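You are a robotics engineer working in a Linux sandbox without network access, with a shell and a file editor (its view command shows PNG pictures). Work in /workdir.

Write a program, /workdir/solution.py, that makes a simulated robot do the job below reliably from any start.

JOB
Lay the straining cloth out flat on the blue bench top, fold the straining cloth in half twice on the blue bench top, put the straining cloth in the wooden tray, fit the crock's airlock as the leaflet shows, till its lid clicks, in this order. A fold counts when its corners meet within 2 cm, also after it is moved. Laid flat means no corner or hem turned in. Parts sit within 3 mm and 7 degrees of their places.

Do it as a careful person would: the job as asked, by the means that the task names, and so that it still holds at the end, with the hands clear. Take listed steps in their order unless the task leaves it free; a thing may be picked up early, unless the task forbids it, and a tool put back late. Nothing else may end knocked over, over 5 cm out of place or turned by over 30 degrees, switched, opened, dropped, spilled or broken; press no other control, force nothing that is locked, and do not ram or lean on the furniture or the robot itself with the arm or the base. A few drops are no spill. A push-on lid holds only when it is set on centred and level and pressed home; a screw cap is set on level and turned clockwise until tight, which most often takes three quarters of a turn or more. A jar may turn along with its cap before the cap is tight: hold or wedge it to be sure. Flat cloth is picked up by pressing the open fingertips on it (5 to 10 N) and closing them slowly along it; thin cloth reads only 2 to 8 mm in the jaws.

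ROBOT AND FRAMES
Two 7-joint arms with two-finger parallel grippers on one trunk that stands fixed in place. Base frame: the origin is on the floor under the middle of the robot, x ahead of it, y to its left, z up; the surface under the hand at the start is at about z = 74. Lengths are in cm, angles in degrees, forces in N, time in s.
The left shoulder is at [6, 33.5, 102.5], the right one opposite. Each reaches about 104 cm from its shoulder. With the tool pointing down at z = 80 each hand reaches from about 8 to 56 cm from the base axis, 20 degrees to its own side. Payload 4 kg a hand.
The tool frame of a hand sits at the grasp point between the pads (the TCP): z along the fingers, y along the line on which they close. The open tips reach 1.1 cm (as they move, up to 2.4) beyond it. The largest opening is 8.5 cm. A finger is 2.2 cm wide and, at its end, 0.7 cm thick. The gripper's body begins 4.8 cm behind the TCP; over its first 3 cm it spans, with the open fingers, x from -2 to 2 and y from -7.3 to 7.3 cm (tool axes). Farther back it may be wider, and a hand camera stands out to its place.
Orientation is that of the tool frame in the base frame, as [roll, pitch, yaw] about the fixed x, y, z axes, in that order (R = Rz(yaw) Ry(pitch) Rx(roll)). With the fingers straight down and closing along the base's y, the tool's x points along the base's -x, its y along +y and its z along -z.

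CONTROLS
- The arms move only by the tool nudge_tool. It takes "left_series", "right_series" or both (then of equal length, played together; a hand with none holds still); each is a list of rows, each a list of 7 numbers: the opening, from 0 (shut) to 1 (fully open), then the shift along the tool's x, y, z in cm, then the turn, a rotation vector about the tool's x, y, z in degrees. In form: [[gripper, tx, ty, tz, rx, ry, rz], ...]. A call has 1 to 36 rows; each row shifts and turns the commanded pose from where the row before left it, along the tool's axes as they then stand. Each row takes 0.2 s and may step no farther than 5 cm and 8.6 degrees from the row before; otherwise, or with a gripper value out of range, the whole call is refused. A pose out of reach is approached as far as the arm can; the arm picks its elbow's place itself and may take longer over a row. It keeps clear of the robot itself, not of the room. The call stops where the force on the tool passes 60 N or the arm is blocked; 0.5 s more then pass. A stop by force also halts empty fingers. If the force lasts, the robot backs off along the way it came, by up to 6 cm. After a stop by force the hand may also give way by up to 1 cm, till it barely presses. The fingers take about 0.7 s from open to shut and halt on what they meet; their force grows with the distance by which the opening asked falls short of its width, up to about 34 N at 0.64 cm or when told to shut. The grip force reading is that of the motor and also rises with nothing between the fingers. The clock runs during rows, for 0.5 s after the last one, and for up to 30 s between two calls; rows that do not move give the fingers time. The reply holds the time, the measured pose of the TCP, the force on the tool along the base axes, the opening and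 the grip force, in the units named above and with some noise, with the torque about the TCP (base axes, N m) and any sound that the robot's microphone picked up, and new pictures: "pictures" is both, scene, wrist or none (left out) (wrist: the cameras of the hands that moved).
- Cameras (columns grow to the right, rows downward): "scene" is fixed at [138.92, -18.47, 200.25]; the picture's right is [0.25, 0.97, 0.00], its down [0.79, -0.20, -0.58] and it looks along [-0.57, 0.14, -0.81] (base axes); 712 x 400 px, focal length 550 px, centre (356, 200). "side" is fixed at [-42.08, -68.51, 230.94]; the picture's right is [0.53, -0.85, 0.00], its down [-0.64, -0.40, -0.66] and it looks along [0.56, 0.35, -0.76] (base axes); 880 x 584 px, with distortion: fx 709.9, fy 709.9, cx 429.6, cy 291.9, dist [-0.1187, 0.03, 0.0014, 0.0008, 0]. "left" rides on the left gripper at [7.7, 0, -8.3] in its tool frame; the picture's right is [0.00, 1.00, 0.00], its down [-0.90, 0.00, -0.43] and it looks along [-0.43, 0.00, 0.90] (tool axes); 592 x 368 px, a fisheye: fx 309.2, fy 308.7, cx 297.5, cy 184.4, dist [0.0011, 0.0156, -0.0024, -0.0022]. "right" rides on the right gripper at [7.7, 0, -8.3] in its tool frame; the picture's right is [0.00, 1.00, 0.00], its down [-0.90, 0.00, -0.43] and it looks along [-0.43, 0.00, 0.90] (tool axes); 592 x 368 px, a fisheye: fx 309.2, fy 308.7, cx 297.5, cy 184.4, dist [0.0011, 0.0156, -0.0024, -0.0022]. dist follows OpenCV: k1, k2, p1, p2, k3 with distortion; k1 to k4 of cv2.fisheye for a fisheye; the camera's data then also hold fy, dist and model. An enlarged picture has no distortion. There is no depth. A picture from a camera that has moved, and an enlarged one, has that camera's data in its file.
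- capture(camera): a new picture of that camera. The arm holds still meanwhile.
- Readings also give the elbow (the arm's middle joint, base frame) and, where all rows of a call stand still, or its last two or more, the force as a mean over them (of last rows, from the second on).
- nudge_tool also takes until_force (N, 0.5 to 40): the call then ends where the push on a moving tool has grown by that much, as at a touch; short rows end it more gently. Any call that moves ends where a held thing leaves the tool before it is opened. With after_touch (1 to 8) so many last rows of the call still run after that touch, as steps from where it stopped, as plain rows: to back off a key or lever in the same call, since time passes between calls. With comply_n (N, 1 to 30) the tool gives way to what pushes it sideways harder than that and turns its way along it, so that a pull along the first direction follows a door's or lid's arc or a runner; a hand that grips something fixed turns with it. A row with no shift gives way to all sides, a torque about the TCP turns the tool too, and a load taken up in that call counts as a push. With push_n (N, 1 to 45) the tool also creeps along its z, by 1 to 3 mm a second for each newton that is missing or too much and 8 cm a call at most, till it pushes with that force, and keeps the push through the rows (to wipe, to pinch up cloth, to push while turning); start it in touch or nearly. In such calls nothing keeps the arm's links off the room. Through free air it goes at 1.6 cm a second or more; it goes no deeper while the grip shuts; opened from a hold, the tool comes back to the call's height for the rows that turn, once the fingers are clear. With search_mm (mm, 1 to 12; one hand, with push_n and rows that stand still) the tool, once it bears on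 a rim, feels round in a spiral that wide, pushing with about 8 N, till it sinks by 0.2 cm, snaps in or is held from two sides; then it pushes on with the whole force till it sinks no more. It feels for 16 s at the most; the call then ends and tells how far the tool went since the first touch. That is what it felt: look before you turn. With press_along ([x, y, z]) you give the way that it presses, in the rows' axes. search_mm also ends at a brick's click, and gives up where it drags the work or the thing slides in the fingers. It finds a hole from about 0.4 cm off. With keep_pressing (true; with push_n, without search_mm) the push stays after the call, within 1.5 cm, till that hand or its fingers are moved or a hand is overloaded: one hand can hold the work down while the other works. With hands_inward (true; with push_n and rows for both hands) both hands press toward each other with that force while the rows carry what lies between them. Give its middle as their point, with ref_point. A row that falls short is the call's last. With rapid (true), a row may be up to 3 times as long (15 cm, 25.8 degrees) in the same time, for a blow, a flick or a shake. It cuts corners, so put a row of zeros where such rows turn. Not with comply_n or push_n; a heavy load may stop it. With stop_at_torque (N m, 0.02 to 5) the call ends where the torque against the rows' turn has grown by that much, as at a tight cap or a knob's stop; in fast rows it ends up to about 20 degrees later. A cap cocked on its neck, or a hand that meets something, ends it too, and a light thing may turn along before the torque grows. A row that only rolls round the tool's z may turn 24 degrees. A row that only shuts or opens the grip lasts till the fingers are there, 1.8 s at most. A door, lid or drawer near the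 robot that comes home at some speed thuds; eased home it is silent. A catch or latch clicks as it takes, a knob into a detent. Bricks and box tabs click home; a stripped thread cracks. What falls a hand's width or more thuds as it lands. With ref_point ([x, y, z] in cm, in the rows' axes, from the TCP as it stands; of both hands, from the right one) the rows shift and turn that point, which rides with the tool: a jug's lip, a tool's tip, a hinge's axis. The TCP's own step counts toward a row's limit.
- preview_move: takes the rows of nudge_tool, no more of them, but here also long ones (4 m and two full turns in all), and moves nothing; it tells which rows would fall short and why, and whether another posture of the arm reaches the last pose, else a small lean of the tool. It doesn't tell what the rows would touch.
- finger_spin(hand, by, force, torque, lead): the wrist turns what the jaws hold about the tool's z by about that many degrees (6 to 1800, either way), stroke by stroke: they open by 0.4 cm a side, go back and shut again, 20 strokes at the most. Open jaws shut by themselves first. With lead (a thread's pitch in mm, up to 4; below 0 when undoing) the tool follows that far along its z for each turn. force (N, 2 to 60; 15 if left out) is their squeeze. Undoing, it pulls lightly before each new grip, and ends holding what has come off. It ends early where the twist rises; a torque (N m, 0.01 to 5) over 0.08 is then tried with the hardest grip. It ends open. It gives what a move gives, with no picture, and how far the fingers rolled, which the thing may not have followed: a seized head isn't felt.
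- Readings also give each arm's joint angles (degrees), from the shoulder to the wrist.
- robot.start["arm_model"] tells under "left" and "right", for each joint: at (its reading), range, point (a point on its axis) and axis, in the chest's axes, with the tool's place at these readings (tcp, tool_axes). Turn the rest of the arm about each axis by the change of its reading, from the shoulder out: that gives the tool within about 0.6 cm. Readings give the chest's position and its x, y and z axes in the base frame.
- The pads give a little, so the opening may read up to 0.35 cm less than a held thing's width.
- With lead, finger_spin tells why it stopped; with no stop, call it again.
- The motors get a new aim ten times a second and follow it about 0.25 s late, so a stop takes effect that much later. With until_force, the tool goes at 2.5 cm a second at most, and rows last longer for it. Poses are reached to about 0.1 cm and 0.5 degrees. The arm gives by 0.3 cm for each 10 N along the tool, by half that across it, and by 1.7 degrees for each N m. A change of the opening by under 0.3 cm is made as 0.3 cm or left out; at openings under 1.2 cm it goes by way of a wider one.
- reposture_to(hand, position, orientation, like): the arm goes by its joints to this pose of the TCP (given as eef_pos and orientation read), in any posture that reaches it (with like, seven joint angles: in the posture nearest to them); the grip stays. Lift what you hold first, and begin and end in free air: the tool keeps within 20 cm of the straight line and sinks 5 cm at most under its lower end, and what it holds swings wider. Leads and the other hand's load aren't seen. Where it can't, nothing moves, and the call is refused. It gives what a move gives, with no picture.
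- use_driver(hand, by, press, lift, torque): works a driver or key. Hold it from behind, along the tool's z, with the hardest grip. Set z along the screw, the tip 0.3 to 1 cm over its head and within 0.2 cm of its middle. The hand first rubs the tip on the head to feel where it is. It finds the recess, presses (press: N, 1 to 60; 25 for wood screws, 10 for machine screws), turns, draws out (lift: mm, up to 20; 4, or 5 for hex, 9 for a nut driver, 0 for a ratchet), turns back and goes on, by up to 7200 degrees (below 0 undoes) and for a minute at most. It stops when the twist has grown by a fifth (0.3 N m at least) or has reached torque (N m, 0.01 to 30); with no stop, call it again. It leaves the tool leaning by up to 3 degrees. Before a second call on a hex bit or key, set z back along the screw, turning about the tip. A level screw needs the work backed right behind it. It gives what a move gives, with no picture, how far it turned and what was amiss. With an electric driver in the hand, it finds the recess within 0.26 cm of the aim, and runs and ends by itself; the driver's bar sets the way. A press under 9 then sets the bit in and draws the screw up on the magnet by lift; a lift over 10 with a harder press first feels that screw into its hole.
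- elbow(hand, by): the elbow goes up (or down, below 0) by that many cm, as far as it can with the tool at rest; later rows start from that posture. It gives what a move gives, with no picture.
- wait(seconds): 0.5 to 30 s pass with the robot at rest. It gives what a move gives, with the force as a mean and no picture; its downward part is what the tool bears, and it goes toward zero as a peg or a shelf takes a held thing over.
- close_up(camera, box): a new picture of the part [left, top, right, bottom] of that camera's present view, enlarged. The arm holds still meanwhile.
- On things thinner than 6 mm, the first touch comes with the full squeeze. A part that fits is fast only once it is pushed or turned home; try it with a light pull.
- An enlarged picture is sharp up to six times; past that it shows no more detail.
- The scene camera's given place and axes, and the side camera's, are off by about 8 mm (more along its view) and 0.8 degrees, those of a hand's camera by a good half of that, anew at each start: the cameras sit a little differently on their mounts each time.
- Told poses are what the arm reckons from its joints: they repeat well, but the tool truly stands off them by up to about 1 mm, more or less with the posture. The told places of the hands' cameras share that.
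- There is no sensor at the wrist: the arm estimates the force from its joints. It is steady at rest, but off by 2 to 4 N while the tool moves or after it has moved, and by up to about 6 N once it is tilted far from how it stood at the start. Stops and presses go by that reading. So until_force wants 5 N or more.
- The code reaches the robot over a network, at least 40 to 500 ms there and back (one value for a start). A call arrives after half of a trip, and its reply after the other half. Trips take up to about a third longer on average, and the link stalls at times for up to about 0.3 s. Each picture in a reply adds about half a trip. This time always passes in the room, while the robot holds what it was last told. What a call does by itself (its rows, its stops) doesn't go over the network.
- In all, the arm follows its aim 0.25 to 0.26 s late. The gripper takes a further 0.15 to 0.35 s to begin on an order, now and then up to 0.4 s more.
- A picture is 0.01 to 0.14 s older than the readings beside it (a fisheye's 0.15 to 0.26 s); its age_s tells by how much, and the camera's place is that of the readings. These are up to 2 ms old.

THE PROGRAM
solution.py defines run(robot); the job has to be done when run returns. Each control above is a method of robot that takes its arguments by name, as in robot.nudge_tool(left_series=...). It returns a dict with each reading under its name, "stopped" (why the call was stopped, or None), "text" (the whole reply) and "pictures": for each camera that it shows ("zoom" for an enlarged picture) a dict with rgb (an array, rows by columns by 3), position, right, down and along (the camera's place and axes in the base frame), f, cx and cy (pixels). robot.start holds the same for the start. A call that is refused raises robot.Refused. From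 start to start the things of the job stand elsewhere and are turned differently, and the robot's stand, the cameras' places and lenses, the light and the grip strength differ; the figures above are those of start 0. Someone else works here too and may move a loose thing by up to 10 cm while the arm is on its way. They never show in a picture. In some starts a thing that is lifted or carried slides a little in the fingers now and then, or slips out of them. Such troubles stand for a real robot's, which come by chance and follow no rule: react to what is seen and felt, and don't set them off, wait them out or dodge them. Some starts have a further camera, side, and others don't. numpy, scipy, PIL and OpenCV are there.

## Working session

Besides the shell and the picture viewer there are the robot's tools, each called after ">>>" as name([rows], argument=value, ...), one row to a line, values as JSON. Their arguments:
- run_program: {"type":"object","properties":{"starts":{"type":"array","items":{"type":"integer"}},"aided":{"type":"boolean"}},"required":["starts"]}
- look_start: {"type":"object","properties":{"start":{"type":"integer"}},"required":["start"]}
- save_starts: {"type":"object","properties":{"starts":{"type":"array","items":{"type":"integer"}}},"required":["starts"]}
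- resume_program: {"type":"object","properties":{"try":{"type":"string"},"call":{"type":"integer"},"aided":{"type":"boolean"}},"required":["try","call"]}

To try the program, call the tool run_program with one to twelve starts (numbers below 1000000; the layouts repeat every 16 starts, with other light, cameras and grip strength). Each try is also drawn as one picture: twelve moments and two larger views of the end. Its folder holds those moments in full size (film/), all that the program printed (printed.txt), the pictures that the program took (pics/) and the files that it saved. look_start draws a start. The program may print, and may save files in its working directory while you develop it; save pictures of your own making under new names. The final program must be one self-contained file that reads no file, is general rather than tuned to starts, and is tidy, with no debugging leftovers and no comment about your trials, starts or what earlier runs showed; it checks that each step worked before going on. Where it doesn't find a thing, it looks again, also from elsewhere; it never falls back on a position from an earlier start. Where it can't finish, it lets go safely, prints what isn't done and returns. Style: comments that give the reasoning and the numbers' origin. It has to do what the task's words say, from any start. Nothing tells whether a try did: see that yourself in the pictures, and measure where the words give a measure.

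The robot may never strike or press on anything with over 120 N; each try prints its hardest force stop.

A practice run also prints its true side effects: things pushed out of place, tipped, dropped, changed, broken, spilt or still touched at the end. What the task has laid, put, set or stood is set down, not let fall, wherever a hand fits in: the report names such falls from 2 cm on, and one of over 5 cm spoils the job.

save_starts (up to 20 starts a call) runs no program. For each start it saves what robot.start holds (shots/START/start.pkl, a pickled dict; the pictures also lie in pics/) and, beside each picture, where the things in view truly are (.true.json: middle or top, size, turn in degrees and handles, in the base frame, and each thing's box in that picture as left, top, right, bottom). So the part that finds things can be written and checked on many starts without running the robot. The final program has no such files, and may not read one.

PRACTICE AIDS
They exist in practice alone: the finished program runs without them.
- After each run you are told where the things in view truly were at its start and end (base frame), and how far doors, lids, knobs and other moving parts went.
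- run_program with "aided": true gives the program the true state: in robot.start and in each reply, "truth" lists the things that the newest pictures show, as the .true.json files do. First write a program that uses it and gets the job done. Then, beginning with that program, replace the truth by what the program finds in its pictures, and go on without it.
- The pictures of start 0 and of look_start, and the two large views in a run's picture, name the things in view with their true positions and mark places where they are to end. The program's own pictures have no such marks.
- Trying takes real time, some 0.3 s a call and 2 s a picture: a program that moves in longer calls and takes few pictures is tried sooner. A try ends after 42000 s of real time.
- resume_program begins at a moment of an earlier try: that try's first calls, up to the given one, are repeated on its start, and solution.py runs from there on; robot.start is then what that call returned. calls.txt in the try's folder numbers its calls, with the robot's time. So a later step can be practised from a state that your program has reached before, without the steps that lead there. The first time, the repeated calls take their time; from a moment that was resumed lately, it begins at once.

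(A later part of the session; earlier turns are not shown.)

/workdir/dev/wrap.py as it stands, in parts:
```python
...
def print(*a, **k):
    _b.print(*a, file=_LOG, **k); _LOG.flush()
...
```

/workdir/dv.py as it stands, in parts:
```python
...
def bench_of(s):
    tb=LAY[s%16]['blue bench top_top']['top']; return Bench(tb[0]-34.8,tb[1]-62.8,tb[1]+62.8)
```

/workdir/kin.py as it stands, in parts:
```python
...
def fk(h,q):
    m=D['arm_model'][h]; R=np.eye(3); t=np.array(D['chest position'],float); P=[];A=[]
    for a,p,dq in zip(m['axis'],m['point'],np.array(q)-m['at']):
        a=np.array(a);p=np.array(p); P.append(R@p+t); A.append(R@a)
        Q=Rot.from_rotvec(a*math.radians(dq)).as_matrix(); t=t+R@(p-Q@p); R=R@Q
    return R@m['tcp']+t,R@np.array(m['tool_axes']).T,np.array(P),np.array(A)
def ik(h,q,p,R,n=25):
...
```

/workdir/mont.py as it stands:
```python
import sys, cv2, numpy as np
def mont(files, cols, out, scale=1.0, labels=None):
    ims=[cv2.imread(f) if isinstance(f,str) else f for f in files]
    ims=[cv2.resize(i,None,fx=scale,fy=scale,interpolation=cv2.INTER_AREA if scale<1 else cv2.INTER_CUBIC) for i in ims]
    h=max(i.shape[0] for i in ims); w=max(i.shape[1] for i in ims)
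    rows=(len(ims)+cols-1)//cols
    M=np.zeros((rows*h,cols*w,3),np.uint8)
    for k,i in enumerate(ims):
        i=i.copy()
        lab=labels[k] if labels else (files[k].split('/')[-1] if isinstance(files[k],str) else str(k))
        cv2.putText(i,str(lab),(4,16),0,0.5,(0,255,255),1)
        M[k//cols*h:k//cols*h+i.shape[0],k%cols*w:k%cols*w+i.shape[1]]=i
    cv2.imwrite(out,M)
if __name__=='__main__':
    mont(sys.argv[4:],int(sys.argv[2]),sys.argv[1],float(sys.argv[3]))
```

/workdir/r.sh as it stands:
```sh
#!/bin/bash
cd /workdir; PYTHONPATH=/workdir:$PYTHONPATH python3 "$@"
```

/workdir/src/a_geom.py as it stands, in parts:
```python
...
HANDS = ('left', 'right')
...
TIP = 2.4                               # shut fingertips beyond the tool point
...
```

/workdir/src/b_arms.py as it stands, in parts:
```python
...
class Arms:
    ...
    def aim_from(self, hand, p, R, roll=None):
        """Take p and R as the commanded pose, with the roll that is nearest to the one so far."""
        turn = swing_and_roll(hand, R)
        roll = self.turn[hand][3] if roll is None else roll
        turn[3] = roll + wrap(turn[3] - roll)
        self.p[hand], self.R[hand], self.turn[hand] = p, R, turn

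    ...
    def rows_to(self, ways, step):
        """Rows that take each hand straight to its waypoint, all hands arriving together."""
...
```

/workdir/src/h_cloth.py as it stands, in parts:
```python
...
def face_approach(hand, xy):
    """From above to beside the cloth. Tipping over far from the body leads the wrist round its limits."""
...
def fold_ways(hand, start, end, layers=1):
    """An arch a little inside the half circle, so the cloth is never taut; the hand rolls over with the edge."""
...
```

```bash
cd /workdir && sed -n 1,40p t4.py; nproc; grep -h -E 'take_corners|fold<|face_pass<' runs/016_start*/log.txt | grep ' l p' | sed -E 's/ F\[[^]]*\] g[^ ]*//g; s/\| r p.*//; s/<lay_flat|<put_cloth_away|<fold_twice//g' | awk '{print}' | cut -c1-120 | head -150
```

```text
from dv import *
import kin
np.set_printoptions(precision=0,suppress=True,linewidth=200)
def ik(h,q,p,R,n=12,b=0.01):
    q=np.array(q,float)
    for i in range(n):
        p0,R0,P,A=kin.fk(h,q); e=np.r_[p-p0,20*Rot.from_matrix(R@R0.T).as_rotvec()]
        if np.linalg.norm(e)<0.02: break
        J=np.r_[np.cross(A,p0-P).T,20*A.T]; Ji=J.T@np.linalg.inv(J@J.T+0.5*np.eye(6))
        dq=Ji@e+(np.eye(7)-Ji@J)@(-np.radians(q)*b); q=q+np.degrees(dq)*min(1,0.3/np.abs(dq).max())
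    return q
def elbow_up(h,q):
    p,R=kin.fk(h,q)[:2]
    for i in range(200):
        _,_,P,A=kin.fk(h,q); J=np.r_[np.cross(A,p-P).T,20*A.T]; n=np.linalg.svd(J)[2][-1]
        g=np.cross(A[:3],P[3]-P[:3])[:,2]@n[:3]
        if abs(g)<0.6: break
        q=ik(h,q+np.sign(g)*n*2,p,R,b=0)
    return q
class A0(Arms):
    def __init__(s,h,q):
        p,R=kin.fk(h,q)[:2]; s.p={};s.R={};s.turn={};s.opening={h:0}; s.aim_from(h,p,R,roll=0); s.q=np.array(q,float); s.h=h
    def run(s,ways,tag=''):
        h=s.h; lo=s.q.copy(); hi=s.q.copy(); ey=-99
        for w in ways:
            p,R=s.p[h],s.R[h]
            for r in s.rows_to({h:w},4.5)[h]:
                p,R=p+R@r[1:4],R@Rot.from_rotvec(r[4:],degrees=True).as_matrix(); s.q=ik(h,s.q,p,R); lo=np.minimum(lo,s.q); hi=np.maximum(hi,s.q); ey=max(ey,kin.fk(h,s.q)[2][3,1])
        print('   %-8s'%tag,s.q,'elbow y max %.0f'%ey,'j4 %d j5 %d..%d j6 %d..%d j7 %d..%d'%(hi[3],lo[4],hi[4],lo[5],hi[5],lo[6],hi[6]))
if __name__=='__main__':
  for edge in (32.2,42.2):
    for y in (-20,-6,7):
        print(edge,y); a=A0('left',[1,18,-2,90,0,72,-3]); xy=np.array([edge-1.45,y]); W=face_approach('left',xy)
        a.run(W[:3],'high'); a.q=elbow_up('left',a.q); print('   up      ',a.q)
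        a.run(W[3:]+face_closing('left',xy),'grasp'); F=fold_ways('left',xy,xy+(37,0)); a.run(F,'fold'); a.run(face_release('left',F[-1])+[Arms.REST['left']],'rest')
2
  #159 t400.1 take_corners<face_pass | l p[57.9, 9.0, 100.6] J[-16, 39, -34, 81, -24, 59, 1] 
  #160 t401.8 lift_elbow<take_corners<face_pass | l p[57.8, 9.0, 100.5] J[-5, 35, -14, 81, -38, 64, 10] | left hand out 
  #161 t404.8 take_corners<face_pass | l p[34.5, -1.6, 82.7] J[-12, 64, -30, 130, -99, 42, 104] 
  #162 t406.6 lift_elbow<take_corners<face_pass | l p[34.5, -1.6, 82.7] J[5, 58, -8, 130, -99, 63, 100] | left hand out 
  #163 t408.0 take_corners<face_pass | l p[34.4, -1.6, 74.3] J[6, 76, -8, 133, -118, 72, 121] 
  #164 t412.6 take_corners<face_pass | l p[35.5, -4.7, 75.2] J[10, 74, -11, 131, -122, 70, 118] 
  #166 t416.6 face_pass | l p[39.4, -4.8, 97.9] J[10, 32, -7, 117, -81, 60, -35] 
  #167 t420.2 face_pass | l p[34.2, -4.9, 90.1] J[12, 38, -9, 128, -93, 53, -16] 
  #168 t426.2 face_pass | l p[72.2, -5.7, 77.1] J[27, 72, 25, 44, -61, 64, -146] 
  #170 t430.1 let_go_of_faces<face_pass | l p[71.7, -3.1, 81.2] J[26, 66, 25, 49, -59, 66, -145] 
  #172 t433.6 let_go_of_faces<face_pass | l p[74.2, -2.8, 79.6] J[23, 72, 24, 39, -58, 68, -148] 
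  #173 t435.8 let_go_of_faces<face_pass | l p[74.2, -0.8, 89.4] J[23, 62, 26, 45, -59, 71, -146] 
  #184 t467.1 take_corners<fold | l p[57.8, 9.2, 100.4] J[3, 34, 0, 82, -46, 69, 16] 
  #185 t470.8 take_corners<fold | l p[34.4, -1.3, 82.6] J[-2, 60, -16, 131, -99, 56, 102] 
  #186 t472.1 lift_elbow<take_corners<fold | l p[34.4, -1.3, 82.6] J[3, 58, -10, 131, -99, 61, 100] | left hand out of r
  #187 t473.5 take_corners<fold | l p[34.3, -1.3, 74.2] J[5, 76, -9, 133, -118, 71, 122] 
  #188 t474.6 take_corners<fold | l p[34.3, -1.3, 74.2] J[5, 76, -9, 133, -118, 70, 122]
  #189 t475.5 take_corners<fold | l p[34.7, -1.5, 74.5] J[5, 75, -10, 133, -119, 70, 122]
  #190 t479.9 take_corners<fold | l p[35.6, -4.6, 75.3] J[9, 73, -12, 131, -122, 68, 118] 
  #192 t484.3 fold | l p[52.6, -4.5, 91.8] J[5, 46, -12, 100, -77, 52, -51] 
  #193 t487.9 fold | l p[69.5, -5.4, 77.2] J[24, 70, 16, 46, -52, 65, -151] 
  #195 t491.9 let_go_of_faces<fold | l p[69.0, -2.6, 81.4] J[22, 65, 16, 49, -50, 68, -151] 
  #197 t495.5 let_go_of_faces<fold | l p[71.6, -2.4, 79.8] J[20, 71, 16, 39, -50, 71, -154] 
  #198 t497.7 let_go_of_faces<fold | l p[71.4, -0.4, 89.8] J[19, 60, 16, 45, -49, 73, -152] 
  #218 t551.5 take_corners<fold | l p[58.1, -1.6, 100.7] J[17, 37, 4, 77, -49, 65, 8] 
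  #219 t554.4 take_corners<fold | l p[34.7, -12.1, 82.9] J[16, 58, -17, 124, -114, 55, 97] 
  #220 t555.8 lift_elbow<take_corners<fold | l p[34.7, -12.1, 82.9] J[20, 57, -11, 124, -114, 60, 94] | left hand out of
  #221 t557.1 take_corners<fold | l p[34.6, -12.1, 74.5] J[25, 72, -10, 126, -134, 72, 112] 
  #223 t562.3 take_corners<fold | l p[35.5, -15.6, 75.5] J[28, 71, -12, 122, -136, 69, 108] 
  #226 t570.9 fold | l p[54.8, -15.0, 94.2] J[13, 49, -17, 87, -73, 46, -65] 
  #227 t571.9 fold | l p[54.8, -15.0, 94.2] J[13, 49, -17, 87, -73, 45, -65] 
  #228 t572.9 fold | l p[55.0, -15.0, 94.4] J[13, 49, -17, 87, -73, 45, -65] 
  #229 t573.8 fold | l p[54.9, -14.8, 94.3] J[13, 49, -17, 87, -72, 46, -66] 
  #230 t578.4 fold | l p[73.6, -15.3, 78.1] J[31, 71, 13, 44, -51, 46, -148] 
  #225 t570.8 take_corners<face_pass | l p[57.8, 13.2, 100.7] J[-14, 36, -22, 81, -32, 66, 10] 
  #227 t574.1 lift_elbow<take_corners<face_pass | l p[57.8, 13.2, 100.7] J[-8, 35, -11, 81, -38, 68, 14] | left hand out
  #228 t577.0 take_corners<face_pass | l p[29.4, 3.0, 82.8] J[-13, 63, -21, 140, -99, 50, 115] 
  #229 t578.5 lift_elbow<take_corners<face_pass | l p[29.5, 2.9, 82.8] J[-4, 60, -9, 140, -98, 61, 112] | left hand out 
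  #230 t579.8 take_corners<face_pass | l p[29.3, 3.0, 74.3] J[-2, 82, -7, 142, -115, 73, 137] 
  #231 t580.7 take_corners<face_pass | l p[29.3, 2.9, 74.3] J[-2, 82, -7, 142, -115, 73, 137]
  #232 t584.8 take_corners<face_pass | l p[30.4, -0.0, 75.0] J[2, 79, -11, 140, -120, 72, 133] 
  #233 t587.0 squeeze<take_corners<face_pass | l p[30.4, -0.1, 75.0] J[2, 79, -11, 140, -120, 72, 134]
  #235 t591.2 face_pass | l p[34.3, -0.0, 97.9] J[0, 28, -12, 128, -79, 60, -29] 
  #236 t594.7 face_pass | l p[29.2, -0.1, 90.0] J[4, 36, -13, 139, -94, 52, -5] 
  #237 t600.4 face_pass | l p[67.4, -0.9, 76.9] J[22, 67, 18, 54, -54, 66, -145] 
  #239 t603.6 let_go_of_faces<face_pass | l p[67.0, 1.7, 81.4] J[21, 62, 18, 57, -52, 69, -144] 
  #241 t607.5 let_go_of_faces<face_pass | l p[69.4, 1.9, 79.6] J[19, 67, 18, 49, -52, 71, -146] 
  #242 t609.0 let_go_of_faces<face_pass | l p[69.4, 3.9, 89.5] J[18, 60, 21, 46, -51, 81, -151] 
  #54 t130.8 take_corners<face_pass | l p[57.7, 9.6, 100.5] J[-16, 38, -32, 81, -25, 60, 2] 
  #55 t132.6 lift_elbow<take_corners<face_pass | l p[57.7, 9.6, 100.5] J[-2, 34, -9, 82, -40, 66, 13] | left hand out of
  #56 t135.8 take_corners<face_pass | l p[34.4, -0.7, 82.6] J[-11, 62, -27, 130, -98, 45, 103] 
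  #57 t137.5 lift_elbow<take_corners<face_pass | l p[34.5, -0.7, 82.6] J[4, 58, -7, 131, -98, 63, 99] | left hand out of
  #58 t138.8 take_corners<face_pass | l p[34.3, -0.8, 74.2] J[5, 76, -7, 134, -117, 72, 121] 
  #59 t139.8 take_corners<face_pass | l p[34.4, -0.8, 74.2] J[5, 76, -7, 134, -117, 72, 121] 
  #60 t140.8 take_corners<face_pass | l p[34.6, -0.9, 74.6] J[6, 75, -8, 134, -118, 72, 122]
  #61 t145.0 take_corners<face_pass | l p[35.6, -3.9, 75.1] J[10, 73, -10, 132, -122, 70, 118] 
  #63 t148.9 face_pass | l p[39.5, -3.9, 98.1] J[12, 31, -4, 118, -81, 62, -35] 
  #64 t152.5 face_pass | l p[34.2, -4.0, 90.3] J[14, 37, -6, 128, -92, 55, -16] 
  #65 t158.3 face_pass | l p[72.4, -4.8, 77.2] J[25, 71, 22, 45, -58, 63, -146] 
  #67 t162.4 let_go_of_faces<face_pass | l p[71.8, -2.2, 81.6] J[25, 66, 24, 50, -58, 66, -144] 
  #69 t166.6 let_go_of_faces<face_pass | l p[74.4, -2.0, 80.0] J[22, 71, 24, 40, -57, 68, -148] 
  #70 t168.0 let_go_of_faces<face_pass | l p[74.2, -0.0, 89.9] J[22, 61, 26, 46, -58, 71, -146] 
  #81 t197.4 take_corners<fold | l p[57.5, 9.7, 100.6] J[2, 34, -1, 83, -45, 69, 16] 
  #82 t201.2 take_corners<fold | l p[34.3, -0.7, 82.6] J[-4, 59, -17, 131, -98, 54, 102] 
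  #83 t202.5 lift_elbow<take_corners<fold | l p[34.3, -0.7, 82.6] J[1, 58, -11, 131, -98, 59, 101] | left hand out of re
  #84 t204.0 take_corners<fold | l p[34.2, -0.6, 74.2] J[3, 76, -10, 134, -117, 69, 124] 
  #85 t205.0 take_corners<fold | l p[34.2, -0.6, 74.2] J[3, 76, -10, 134, -117, 69, 124]
  #86 t205.9 take_corners<fold | l p[34.7, -0.9, 74.5] J[3, 76, -10, 134, -118, 69, 123]
  #87 t210.9 take_corners<fold | l p[35.6, -4.0, 75.1] J[7, 74, -13, 131, -122, 67, 120] 
  #89 t214.9 fold | l p[52.8, -3.9, 92.1] J[-27, 82, -87, 99, -131, -30, 30] 
  #90 t218.6 fold | l p[69.7, -4.6, 77.3] J[2, 82, -64, 43, -144, -62, -6] 
  #92 t221.9 let_go_of_faces<fold | l p[69.5, -1.7, 81.6] J[-1, 78, -66, 46, -144, -64, -6] 
  #94 t226.0 let_go_of_faces<fold | l p[72.1, -1.5, 80.1] J[2, 81, -65, 36, -145, -68, -1] 
  #95 t228.2 let_go_of_faces<fold | l p[71.9, 0.5, 89.9] J[-3, 72, -67, 42, -146, -70, -3] 
  #122 t305.5 take_corners<fold | l p[58.0, 3.1, 100.8] J[1, 36, -15, 79, -37, 61, 5] 
  #123 t306.5 lift_elbow<take_corners<fold | l p[58.0, 3.2, 100.8] J[1, 36, -15, 79, -37, 61, 5] | left hand out of reac
  #124 t310.1 take_corners<fold | l p[34.8, -7.2, 83.0] J[-4, 64, -33, 127, -109, 41, 106] 
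  #125 t311.8 lift_elbow<take_corners<fold | l p[34.8, -7.2, 83.0] J[10, 58, -14, 127, -108, 58, 98] | left hand out of 
  #126 t313.4 take_corners<fold | l p[34.7, -7.1, 74.5] J[14, 74, -13, 130, -127, 70, 119] 
  #127 t317.5 take_corners<fold | l p[35.6, -10.6, 75.4] J[17, 72, -15, 127, -130, 67, 115] 
  #130 t325.8 fold | l p[55.4, -10.1, 95.0] J[9, 46, -15, 90, -72, 50, -64] 
  #131 t326.8 fold | l p[55.4, -10.1, 95.0] J[9, 46, -15, 90, -72, 50, -64] 
  #132 t327.8 fold | l p[55.6, -9.9, 94.8] J[9, 47, -15, 89, -71, 50, -64] 
  #133 t328.8 fold | l p[55.5, -9.8, 94.8] J[9, 47, -15, 89, -71, 51, -64] 
  #134 t332.8 fold | l p[75.1, -9.4, 77.9] J[26, 70, 13, 45, -51, 50, -145] 
  #135 t333.8 fold | l p[75.1, -9.4, 77.9] J[26, 70, 13, 45, -51, 50, -145] 
  #136 t334.8 fold | l p[75.1, -9.4, 77.5] J[27, 71, 14, 45, -51, 50, -146] 
  #138 t338.8 let_go_of_faces<fold | l p[75.5, -4.1, 81.2] J[25, 64, 15, 52, -49, 50, -145] 
  #140 t342.3 let_go_of_faces<fold | l p[78.0, -3.8, 80.0] J[23, 69, 16, 43, -48, 54, -147] 
  #141 t344.4 let_go_of_faces<fold | l p[77.8, -2.2, 90.0] J[23, 61, 17, 44, -46, 59, -150] 
  #62 t150.3 take_corners<face_pass | l p[57.9, 9.5, 100.8] J[-4, 35, -11, 81, -40, 66, 12] 
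  #63 t151.3 lift_elbow<take_corners<face_pass | l p[57.9, 9.5, 100.8] J[-4, 35, -11, 81, -40, 66, 12] | left hand out o
  #64 t154.7 take_corners<face_pass | l p[29.2, -0.9, 82.8] J[-2, 62, -17, 140, -107, 56, 115] 
  #65 t156.0 lift_elbow<take_corners<face_pass | l p[29.3, -0.9, 82.9] J[3, 60, -11, 140, -106, 62, 113] | left hand out
  #66 t157.3 take_corners<face_pass | l p[29.1, -0.9, 74.4] J[6, 82, -10, 141, -122, 77, 135] 
  #67 t162.4 take_corners<face_pass | l p[30.1, -3.9, 75.0] J[10, 79, -13, 139, -127, 75, 131] 
  #68 t164.3 squeeze<take_corners<face_pass | l p[30.1, -3.9, 75.1] J[10, 79, -13, 139, -127, 75, 131]
  #70 t168.0 face_pass | l p[34.0, -4.0, 98.0] J[-31, 67, -87, 126, -134, -12, 29] 
  #71 t171.5 face_pass | l p[28.9, -4.0, 90.1] J[-20, 58, -63, 136, -133, 13, 31] 
  #72 t177.3 face_pass | l p[67.1, -5.0, 77.0] J[2, 80, -60, 49, -149, -58, -6] 
  #74 t181.2 let_go_of_faces<face_pass | l p[66.7, -2.6, 81.4] J[-2, 75, -61, 52, -149, -61, -7] 
  #76 t184.6 let_go_of_faces<face_pass | l p[69.2, -2.3, 79.8] J[0, 78, -60, 44, -150, -64, -3] 
  #77 t186.0 let_go_of_faces<face_pass | l p[69.1, -0.3, 89.8] J[-3, 70, -63, 45, -152, -70, -5] 
  #89 t223.9 take_corners<fold | l p[57.7, 9.6, 100.8] J[-4, 34, -10, 82, -40, 66, 12] 
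  #90 t224.9 lift_elbow<take_corners<fold | l p[57.7, 9.6, 100.8] J[-4, 34, -10, 82, -40, 66, 12] | left hand out of rea
  #91 t228.8 take_corners<fold | l p[29.3, -0.9, 82.8] J[-2, 62, -18, 140, -107, 56, 116] 
  #92 t230.1 lift_elbow<take_corners<fold | l p[29.3, -0.9, 82.9] J[3, 60, -11, 140, -106, 62, 113] | left hand out of r
  #93 t231.6 take_corners<fold | l p[29.2, -0.8, 74.4] J[6, 82, -10, 142, -122, 77, 136] 
  #94 t236.5 take_corners<fold | l p[30.1, -3.9, 74.9] J[10, 79, -14, 139, -128, 75, 132] 
  #96 t240.4 fold | l p[46.9, -3.8, 91.7] J[-28, 75, -80, 110, -134, -18, 28] 
  #97 t243.9 fold | l p[63.8, -4.6, 77.2] J[-1, 76, -57, 60, -151, -51, -9] 
  #99 t247.1 let_go_of_faces<fold | l p[63.5, -1.7, 81.6] J[-5, 71, -59, 63, -151, -54, -10] 
  #101 t250.5 let_go_of_faces<fold | l p[66.0, -1.6, 80.0] J[-3, 75, -59, 56, -150, -58, -7] 
  #102 t252.0 let_go_of_faces<fold | l p[66.0, 0.4, 90.0] J[-5, 67, -62, 53, -154, -67, -8] 
  #127 t324.7 take_corners<fold | l p[57.8, 8.7, 100.7] J[-4, 35, -14, 81, -38, 64, 10] 
  #129 t327.1 lift_elbow<take_corners<fold | l p[57.8, 8.7, 100.6] J[-4, 35, -14, 81, -38, 64, 10] | left hand out of re
  #130 t330.9 take_corners<fold | l p[29.2, -1.6, 82.7] J[-3, 62, -21, 139, -109, 53, 116] 
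  #131 t332.5 lift_elbow<take_corners<fold | l p[29.2, -1.6, 82.7] J[0, 61, -17, 139, -108, 57, 115] | left hand out of 
  #132 t334.0 take_corners<fold | l p[29.0, -1.5, 74.4] J[3, 82, -14, 141, -124, 73, 138] 
  #133 t334.9 take_corners<fold | l p[29.0, -1.5, 74.4] J[3, 82, -14, 141, -124, 73, 138] 
  #134 t335.9 take_corners<fold | l p[29.3, -1.8, 74.5] J[4, 82, -14, 141, -125, 72, 137] 
  #135 t340.0 take_corners<fold | l p[30.3, -5.1, 75.2] J[8, 80, -19, 138, -130, 71, 134] 
  #138 t347.8 fold | l p[49.8, -4.8, 94.3] J[-27, 78, -86, 103, -131, -26, 26] 
  #139 t348.7 fold | l p[49.8, -4.8, 94.3] J[-27, 78, -86, 103, -131, -26, 26] 
  #140 t349.7 fold | l p[49.8, -4.7, 94.4] J[-27, 78, -87, 103, -132, -27, 26] 
  #142 t354.6 fold | l p[69.2, -4.8, 77.6] J[2, 82, -64, 44, -144, -61, -6] 
  #143 t355.6 fold | l p[69.2, -4.8, 77.6] J[2, 82, -64, 44, -144, -61, -6]
  #144 t356.5 fold | l p[69.4, -4.6, 77.4] J[2, 82, -64, 44, -144, -61, -6]
  #146 t360.4 let_go_of_faces<fold | l p[69.7, -0.2, 81.6] J[-2, 76, -63, 47, -145, -64, -6] 
  #148 t363.9 let_go_of_faces<fold | l p[72.2, -0.1, 80.2] J[1, 80, -64, 37, -145, -68, -2] 
  #149 t365.2 let_go_of_faces<fold | l p[72.0, 1.7, 90.2] J[-3, 71, -66, 42, -146, -70, -4] 
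  #174 t432.9 take_corners<put_in_tray | l p[58.1, 8.2, 100.7] J[-4, 36, -14, 80, -37, 64, 8] 
  #176 t435.3 lift_elbow<take_corners<put_in_tray | l p[58.1, 8.2, 100.7] J[-4, 36, -14, 80, -37, 64, 8] | left hand out
  #177 t438.4 take_corners<put_in_tray | l p[29.4, -2.2, 82.8] J[-3, 63, -22, 139, -111, 53, 117] 
  #178 t439.9 lift_elbow<take_corners<put_in_tray | l p[29.4, -2.2, 82.9] J[7, 59, -10, 139, -108, 64, 111] | left hand 
  #179 t442.0 take_corners<put_in_tray | l p[29.3, -2.2, 74.5] J[10, 81, -9, 141, -124, 79, 132] 
  #180 t446.1 take_corners<put_in_tray | l p[30.2, -5.7, 75.3] J[14, 78, -13, 138, -130, 77, 128] 
  #192 t466.4 take_corners<face_pass | l p[58.0, 4.9, 100.8] J[-15, 41, -42, 79, -16, 55, -8] 
  #193 t468.3 lift_elbow<take_corners<face_pass | l p[58.0, 5.0, 100.7] J[-1, 36, -16, 80, -37, 61, 6] | left hand out o
  #194 t471.2 take_corners<face_pass | l p[34.8, -5.4, 82.8] J[-7, 64, -33, 128, -107, 40, 106] 
  #195 t473.3 lift_elbow<take_corners<face_pass | l p[34.7, -5.4, 82.8] J[17, 56, -1, 129, -106, 69, 96] | left hand out
  #196 t474.8 take_corners<face_pass | l p[34.5, -5.4, 74.3] J[19, 73, -3, 132, -125, 79, 114] 
  #197 t478.9 take_corners<face_pass | l p[35.6, -8.4, 75.0] J[22, 71, -5, 129, -128, 76, 110] 
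  #198 t481.4 squeeze<take_corners<face_pass | l p[35.6, -8.4, 75.0] J[22, 71, -4, 129, -128, 76, 110]
  #200 t485.3 face_pass | l p[39.6, -6.6, 97.9] J[11, 32, -9, 116, -82, 58, -37] 
  #201 t488.8 face_pass | l p[34.4, -6.6, 90.1] J[14, 38, -11, 127, -95, 50, -17] 
  #202 t495.7 face_pass | l p[76.5, -7.1, 76.9] J[28, 73, 27, 43, -64, 55, -141] 
  #204 t498.8 let_go_of_faces<face_pass | l p[76.0, -4.8, 81.3] J[28, 67, 27, 48, -62, 57, -140] 
  #206 t502.8 let_go_of_faces<face_pass | l p[78.5, -4.5, 79.7] J[25, 72, 27, 39, -61, 59, -144] 
  #207 t504.3 let_go_of_faces<face_pass | l p[78.3, -2.6, 89.6] J[25, 62, 28, 45, -61, 62, -141] 
```

```bash
cd /workdir && cat > ikfit.py <<'EOF'
from dv import *
import kin,re
np.set_printoptions(precision=0,suppress=True,linewidth=200)
D=kin.D
def rot(a,t):
    K=np.array([[0,-a[2],a[1]],[a[2],0,-a[0]],[-a[1],a[0],0]]); return np.eye(3)+math.sin(t)*K+(1-math.cos(t))*K@K
M={h:{k:np.array(v,float) for k,v in D['arm_model'][h].items() if k in('axis','point','at','tcp','tool_axes')} for h in HANDS}; C=np.array(D['chest position'],float)
def fk(h,q):
    m=M[h]; R=np.eye(3); t=C; P=[];A=[]
    for a,p,dq in zip(m['axis'],m['point'],np.radians(q-m['at'])):
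        P.append(R@p+t); A.append(R@a); Q=rot(a,dq); t=t+R@(p-Q@p); R=R@Q
    return R@m['tcp']+t,R@m['tool_axes'].T,np.array(P),np.array(A)
def ik(h,q,p,R,b=0.01,n=12,up=0,W=np.ones(7),q0=np.zeros(7),tol=0.02):
    q=np.array(q,float)
    for i in range(n):
        p0,R0,P,A=fk(h,q); E=R@R0.T; e=np.r_[p-p0,10*(E[2,1]-E[1,2]),10*(E[0,2]-E[2,0]),10*(E[1,0]-E[0,1])]
        if np.linalg.norm(e)<tol and i: break
        J=np.r_[np.cross(A,p0-P).T,20*A.T]*W; Ji=J.T@np.linalg.inv(J@J.T+0.5*np.eye(6))
        g=-np.radians(q-q0)*b+np.r_[np.cross(A[:3],P[3]-P[:3])[:,2],0,0,0,0]*up
        dq=W*(Ji@e+(np.eye(7)-Ji@J)@g); q=q+np.degrees(dq)*min(1,0.3/np.abs(dq).max())
    return q
class A0(Arms):
    def __init__(s,h,q):
        p,R=fk(h,q)[:2]; s.p={};s.R={};s.turn={};s.opening={h:0}; s.aim_from(h,p,R,roll=0); s.h=h
    def poses(s,ways,step):
        h=s.h; out=[]
        for w in ways:
            p,R=s.p[h],s.R[h]
            for r in s.rows_to({h:w},step)[h]:
                p,R=p+R@r[1:4],R@Rot.from_rotvec(r[4:],degrees=True).as_matrix(); out.append((p,R))
        return out
def states(f):
    out=[]
    for l in open(f):
        m=re.match(r'  #(\d+) t[\d.]+ (\S+)',l)
        if m:
            d={h:(np.array(eval(p)),np.array(eval(J),float)) for h,p,J in re.findall(r'\| ([lr]) p(\[.*?\]) F.*? J(\[.*?\])',l)}
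            out.append((int(m[1]),m[2],d))
    return out
def cases():
    out=[]
    for s in (16,17,18,22,25,27,29,31):
        S=states('runs/016_start%d/log.txt'%s); last={}; edge=bench_of(s if s%16<15 else 2).edge
        for n,w,d in S:
            for k,h in (('l','left'),('r','right')):
                if k not in d: continue
                p,q=d[k]
                if k in last:
                    p0,q0,w0=last[k]
                    if w.startswith('take_c') and p0[2]>98 and 81<p[2]<85:
                        y=p[1]-face_approach(h,(edge-1.4,0))[3].p[1]; out.append((s,n,h,'app',q0,q,A0(h,q0).poses(face_approach(h,(edge-1.4,y))[1:4],4.5)))
                    if w.startswith('fold<') and p0[2]<76.5 and p[2]>85:
                        t=(p0+TIP*fk(h,q0)[1][:,2])[:2]; out.append((s,n,h,'fold',q0,q,A0(h,q0).poses(fold_ways(h,t,t+(2*(p[0]-p0[0]),0))[:4],2.5)))
                    if w.startswith('fold<') and p0[2]>88 and p[2]<80:
                        t=(p+TIP*fk(h,q)[1][:,2])[:2]; out.append((s,n,h,'fold2',q0,q,A0(h,q0).poses(fold_ways(h,t-(2*(p[0]-p0[0]),0),t)[4:],2)))
                last[k]=(p,q,w)
    return out
def replay(c,**k):
    q=c[4]
    for p,R in c[6]: q=ik(c[2],q,p,R,**k)
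    return q
if __name__=='__main__':
    CS=cases()
    for c in CS:
        if c[2]=='left' and c[3]!='fold2': print(c[0],c[1],c[3],c[4],c[5],'|',*[replay(c,**k)[[2,5]] for k in (dict(b=0),dict(b=0.01),dict(b=0.03),dict(b=0,up=0.001),dict(b=0.01,up=0.001))])
EOF
OMP_NUM_THREADS=1 ./r.sh ikfit.py
```

```text
16 161 app [ -5.  35. -14.  81. -38.  64.  10.] [-12.  64. -30. 130. -99.  42. 104.] | [-38.  35.] [-40.  32.] [-43.  29.] [-33.  39.] [-35.  38.]
16 185 app [  3.  34.   0.  82. -46.  69.  16.] [ -2.  60. -16. 131. -99.  56. 102.] | [-19.  53.] [-23.  49.] [-28.  44.] [-17.  55.] [-20.  51.]
16 192 fold [   9.   73.  -12.  131. -122.   68.  118.] [  5.  46. -12. 100. -77.  52. -51.] | [-24.  45.] [-22.  46.] [-22.  46.] [-19.  48.] [-18.  48.]
16 219 app [ 17.  37.   4.  77. -49.  65.   8.] [  16.   58.  -17.  124. -114.   55.   97.] | [-19.  53.] [-22.  51.] [-26.  48.] [-17.  55.] [-20.  53.]
16 226 fold [  28.   71.  -12.  122. -136.   69.  108.] [ 13.  49. -17.  87. -73.  46. -65.] | [-28.  38.] [-25.  40.] [-22.  41.] [-22.  41.] [-20.  42.]
17 228 app [ -8.  35. -11.  81. -38.  68.  14.] [-13.  63. -21. 140. -99.  50. 115.] | [-30.  40.] [-32.  38.] [-35.  36.] [-26.  45.] [-28.  43.]
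18 56 app [ -2.  34.  -9.  82. -40.  66.  13.] [-11.  62. -27. 130. -98.  45. 103.] | [-30.  42.] [-32.  40.] [-37.  35.] [-26.  46.] [-29.  43.]
18 82 app [  2.  34.  -1.  83. -45.  69.  16.] [ -4.  59. -17. 131. -98.  54. 102.] | [-20.  52.] [-24.  48.] [-29.  43.] [-18.  54.] [-21.  50.]
18 89 fold [   7.   74.  -13.  131. -122.   67.  120.] [ -27.   82.  -87.   99. -131.  -30.   30.] | [-24.  45.] [-22.  47.] [-21.  47.] [-19.  49.] [-18.  49.]
18 124 app [  1.  36. -15.  79. -37.  61.   5.] [  -4.   64.  -33.  127. -109.   41.  106.] | [-41.  33.] [-41.  33.] [-36.  38.] [-36.  38.] [-37.  38.]
18 130 fold [  17.   72.  -15.  127. -130.   67.  115.] [  9.  46. -15.  90. -72.  50. -64.] | [-28.  41.] [-25.  43.] [-22.  45.] [-23.  45.] [-20.  46.]
22 64 app [ -4.  35. -11.  81. -40.  66.  12.] [  -2.   62.  -17.  140. -107.   56.  115.] | [-30.  44.] [-31.  43.] [-31.  44.] [-26.  48.] [-27.  47.]
22 91 app [ -4.  34. -10.  82. -40.  66.  12.] [  -2.   62.  -18.  140. -107.   56.  116.] | [-29.  45.] [-30.  44.] [-30.  44.] [-26.  48.] [-27.  47.]
22 96 fold [  10.   79.  -14.  139. -128.   75.  132.] [ -28.   75.  -80.  110. -134.  -18.   28.] | [-41.  31.] [-34.  36.] [-26.  42.] [-34.  37.] [-28.  41.]
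22 130 app [ -4.  35. -14.  81. -38.  64.  10.] [  -3.   62.  -21.  139. -109.   53.  116.] | [-34.  41.] [-34.  41.] [-31.  44.] [-30.  45.] [-30.  45.]
22 138 fold [   8.   80.  -19.  138. -130.   71.  134.] [ -27.   78.  -86.  103. -131.  -26.   26.] | [-90. -30.] [-36.  37.] [-26.  44.] [-37.  37.] [-29.  41.]
22 177 app [ -4.  36. -14.  80. -37.  64.   8.] [  -3.   63.  -22.  139. -111.   53.  117.] | [-35.  40.] [-35.  40.] [-31.  44.] [-31.  45.] [-31.  44.]
25 194 app [ -1.  36. -16.  80. -37.  61.   6.] [  -7.   64.  -33.  128. -107.   40.  106.] | [-42.  32.] [-42.  31.] [-38.  36.] [-37.  37.] [-37.  36.]
25 221 app [  9.  34.   6.  82. -48.  70.  16.] [   4.   58.  -12.  130. -102.   59.  100.] | [-13.  58.] [-18.  54.] [-24.  48.] [-12.  59.] [-16.  55.]
25 247 app [  6.  34.   1.  82. -46.  68.  15.] [   1.   59.  -16.  130. -102.   56.  101.] | [-19.  53.] [-22.  50.] [-28.  45.] [-17.  55.] [-20.  52.]
25 255 fold [  12.   73.  -12.  130. -125.   69.  117.] [  9.  45.  -9.  93. -74.  55. -59.] | [-22.  48.] [-20.  49.] [-20.  49.] [-17.  51.] [-16.  51.]
27 126 app [  1.  38. -22.  78. -32.  57.  -1.] [-18. 108. -82. 132. -37. -34.  53.] | [-86. -37.] [-82. -34.] [-76. -28.] [-37.  43.] [-81. -32.]
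27 167 app [  8.  37. -12.  78. -39.  59.   2.] [  11.   62.  -28.  132. -126.   51.  115.] | [-35.  46.] [-33.  47.] [-27.  52.] [-31.  49.] [-30.  50.]
27 205 app [  6.  36. -14.  78. -38.  58.   2.] [  11.   62.  -28.  132. -126.   52.  115.] | [-36.  44.] [-34.  46.] [-26.  52.] [-33.  47.] [-31.  49.]
29 115 app [ -1.  35. -10.  81. -40.  64.  10.] [  -1.   63.  -22.  138. -112.   53.  116.] | [-30.  46.] [-31.  45.] [-29.  46.] [-27.  49.] [-27.  48.]
29 144 app [ -1.  36. -12.  80. -39.  64.   9.] [   0.   62.  -22.  138. -112.   53.  115.] | [-32.  44.] [-32.  44.] [-29.  47.] [-28.  48.] [-29.  47.]
29 149 fold [  16.   76.  -13.  137. -131.   76.  125.] [ -24.   75.  -80.  107. -130.  -18.   23.] | [-40.  31.] [-32.  36.] [-25.  41.] [-32.  37.] [-26.  41.]
29 182 app [  1.  36. -14.  81. -38.  61.   6.] [   2.   64.  -26.  136. -119.   52.  118.] | [-35.  43.] [-34.  44.] [-28.  50.] [-31.  47.] [-31.  48.]
29 190 fold [  22.   76.  -15.  134. -136.   77.  123.] [ -20.   78.  -87.  100. -123.  -26.   17.] | [-39.  32.] [-34.  35.] [-26.  40.] [-34.  35.] [-27.  39.]
31 72 app [  1.  35. -10.  81. -40.  63.   9.] [  -6.   64.  -31.  128. -106.   43.  106.] | [-33.  40.] [-35.  38.] [-37.  36.] [-29.  44.] [-31.  42.]
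31 98 app [ 11.  34.   5.  82. -49.  68.  14.] [   7.   58.  -13.  129. -105.   59.  100.] | [-15.  57.] [-19.  53.] [-25.  48.] [-13.  58.] [-17.  55.]
31 106 fold [  20.   72.   -7.  129. -127.   74.  112.] [ 13.  45.  -5.  92. -77.  55. -60.] | [-17.  49.] [-17.  49.] [-19.  48.] [-12.  52.] [-14.  51.]
31 138 app [  2.  36. -14.  79. -38.  61.   4.] [  -2.   64.  -32.  127. -111.   42.  106.] | [-40.  35.] [-40.  34.] [-36.  38.] [-35.  39.] [-36.  39.]
31 147 fold [  21.   72.  -12.  126. -131.   70.  112.] [  8.  48. -19.  96. -76.  45. -56.] | [-30.  36.] [-27.  38.] [-25.  40.] [-25.  40.] [-23.  41.]
```

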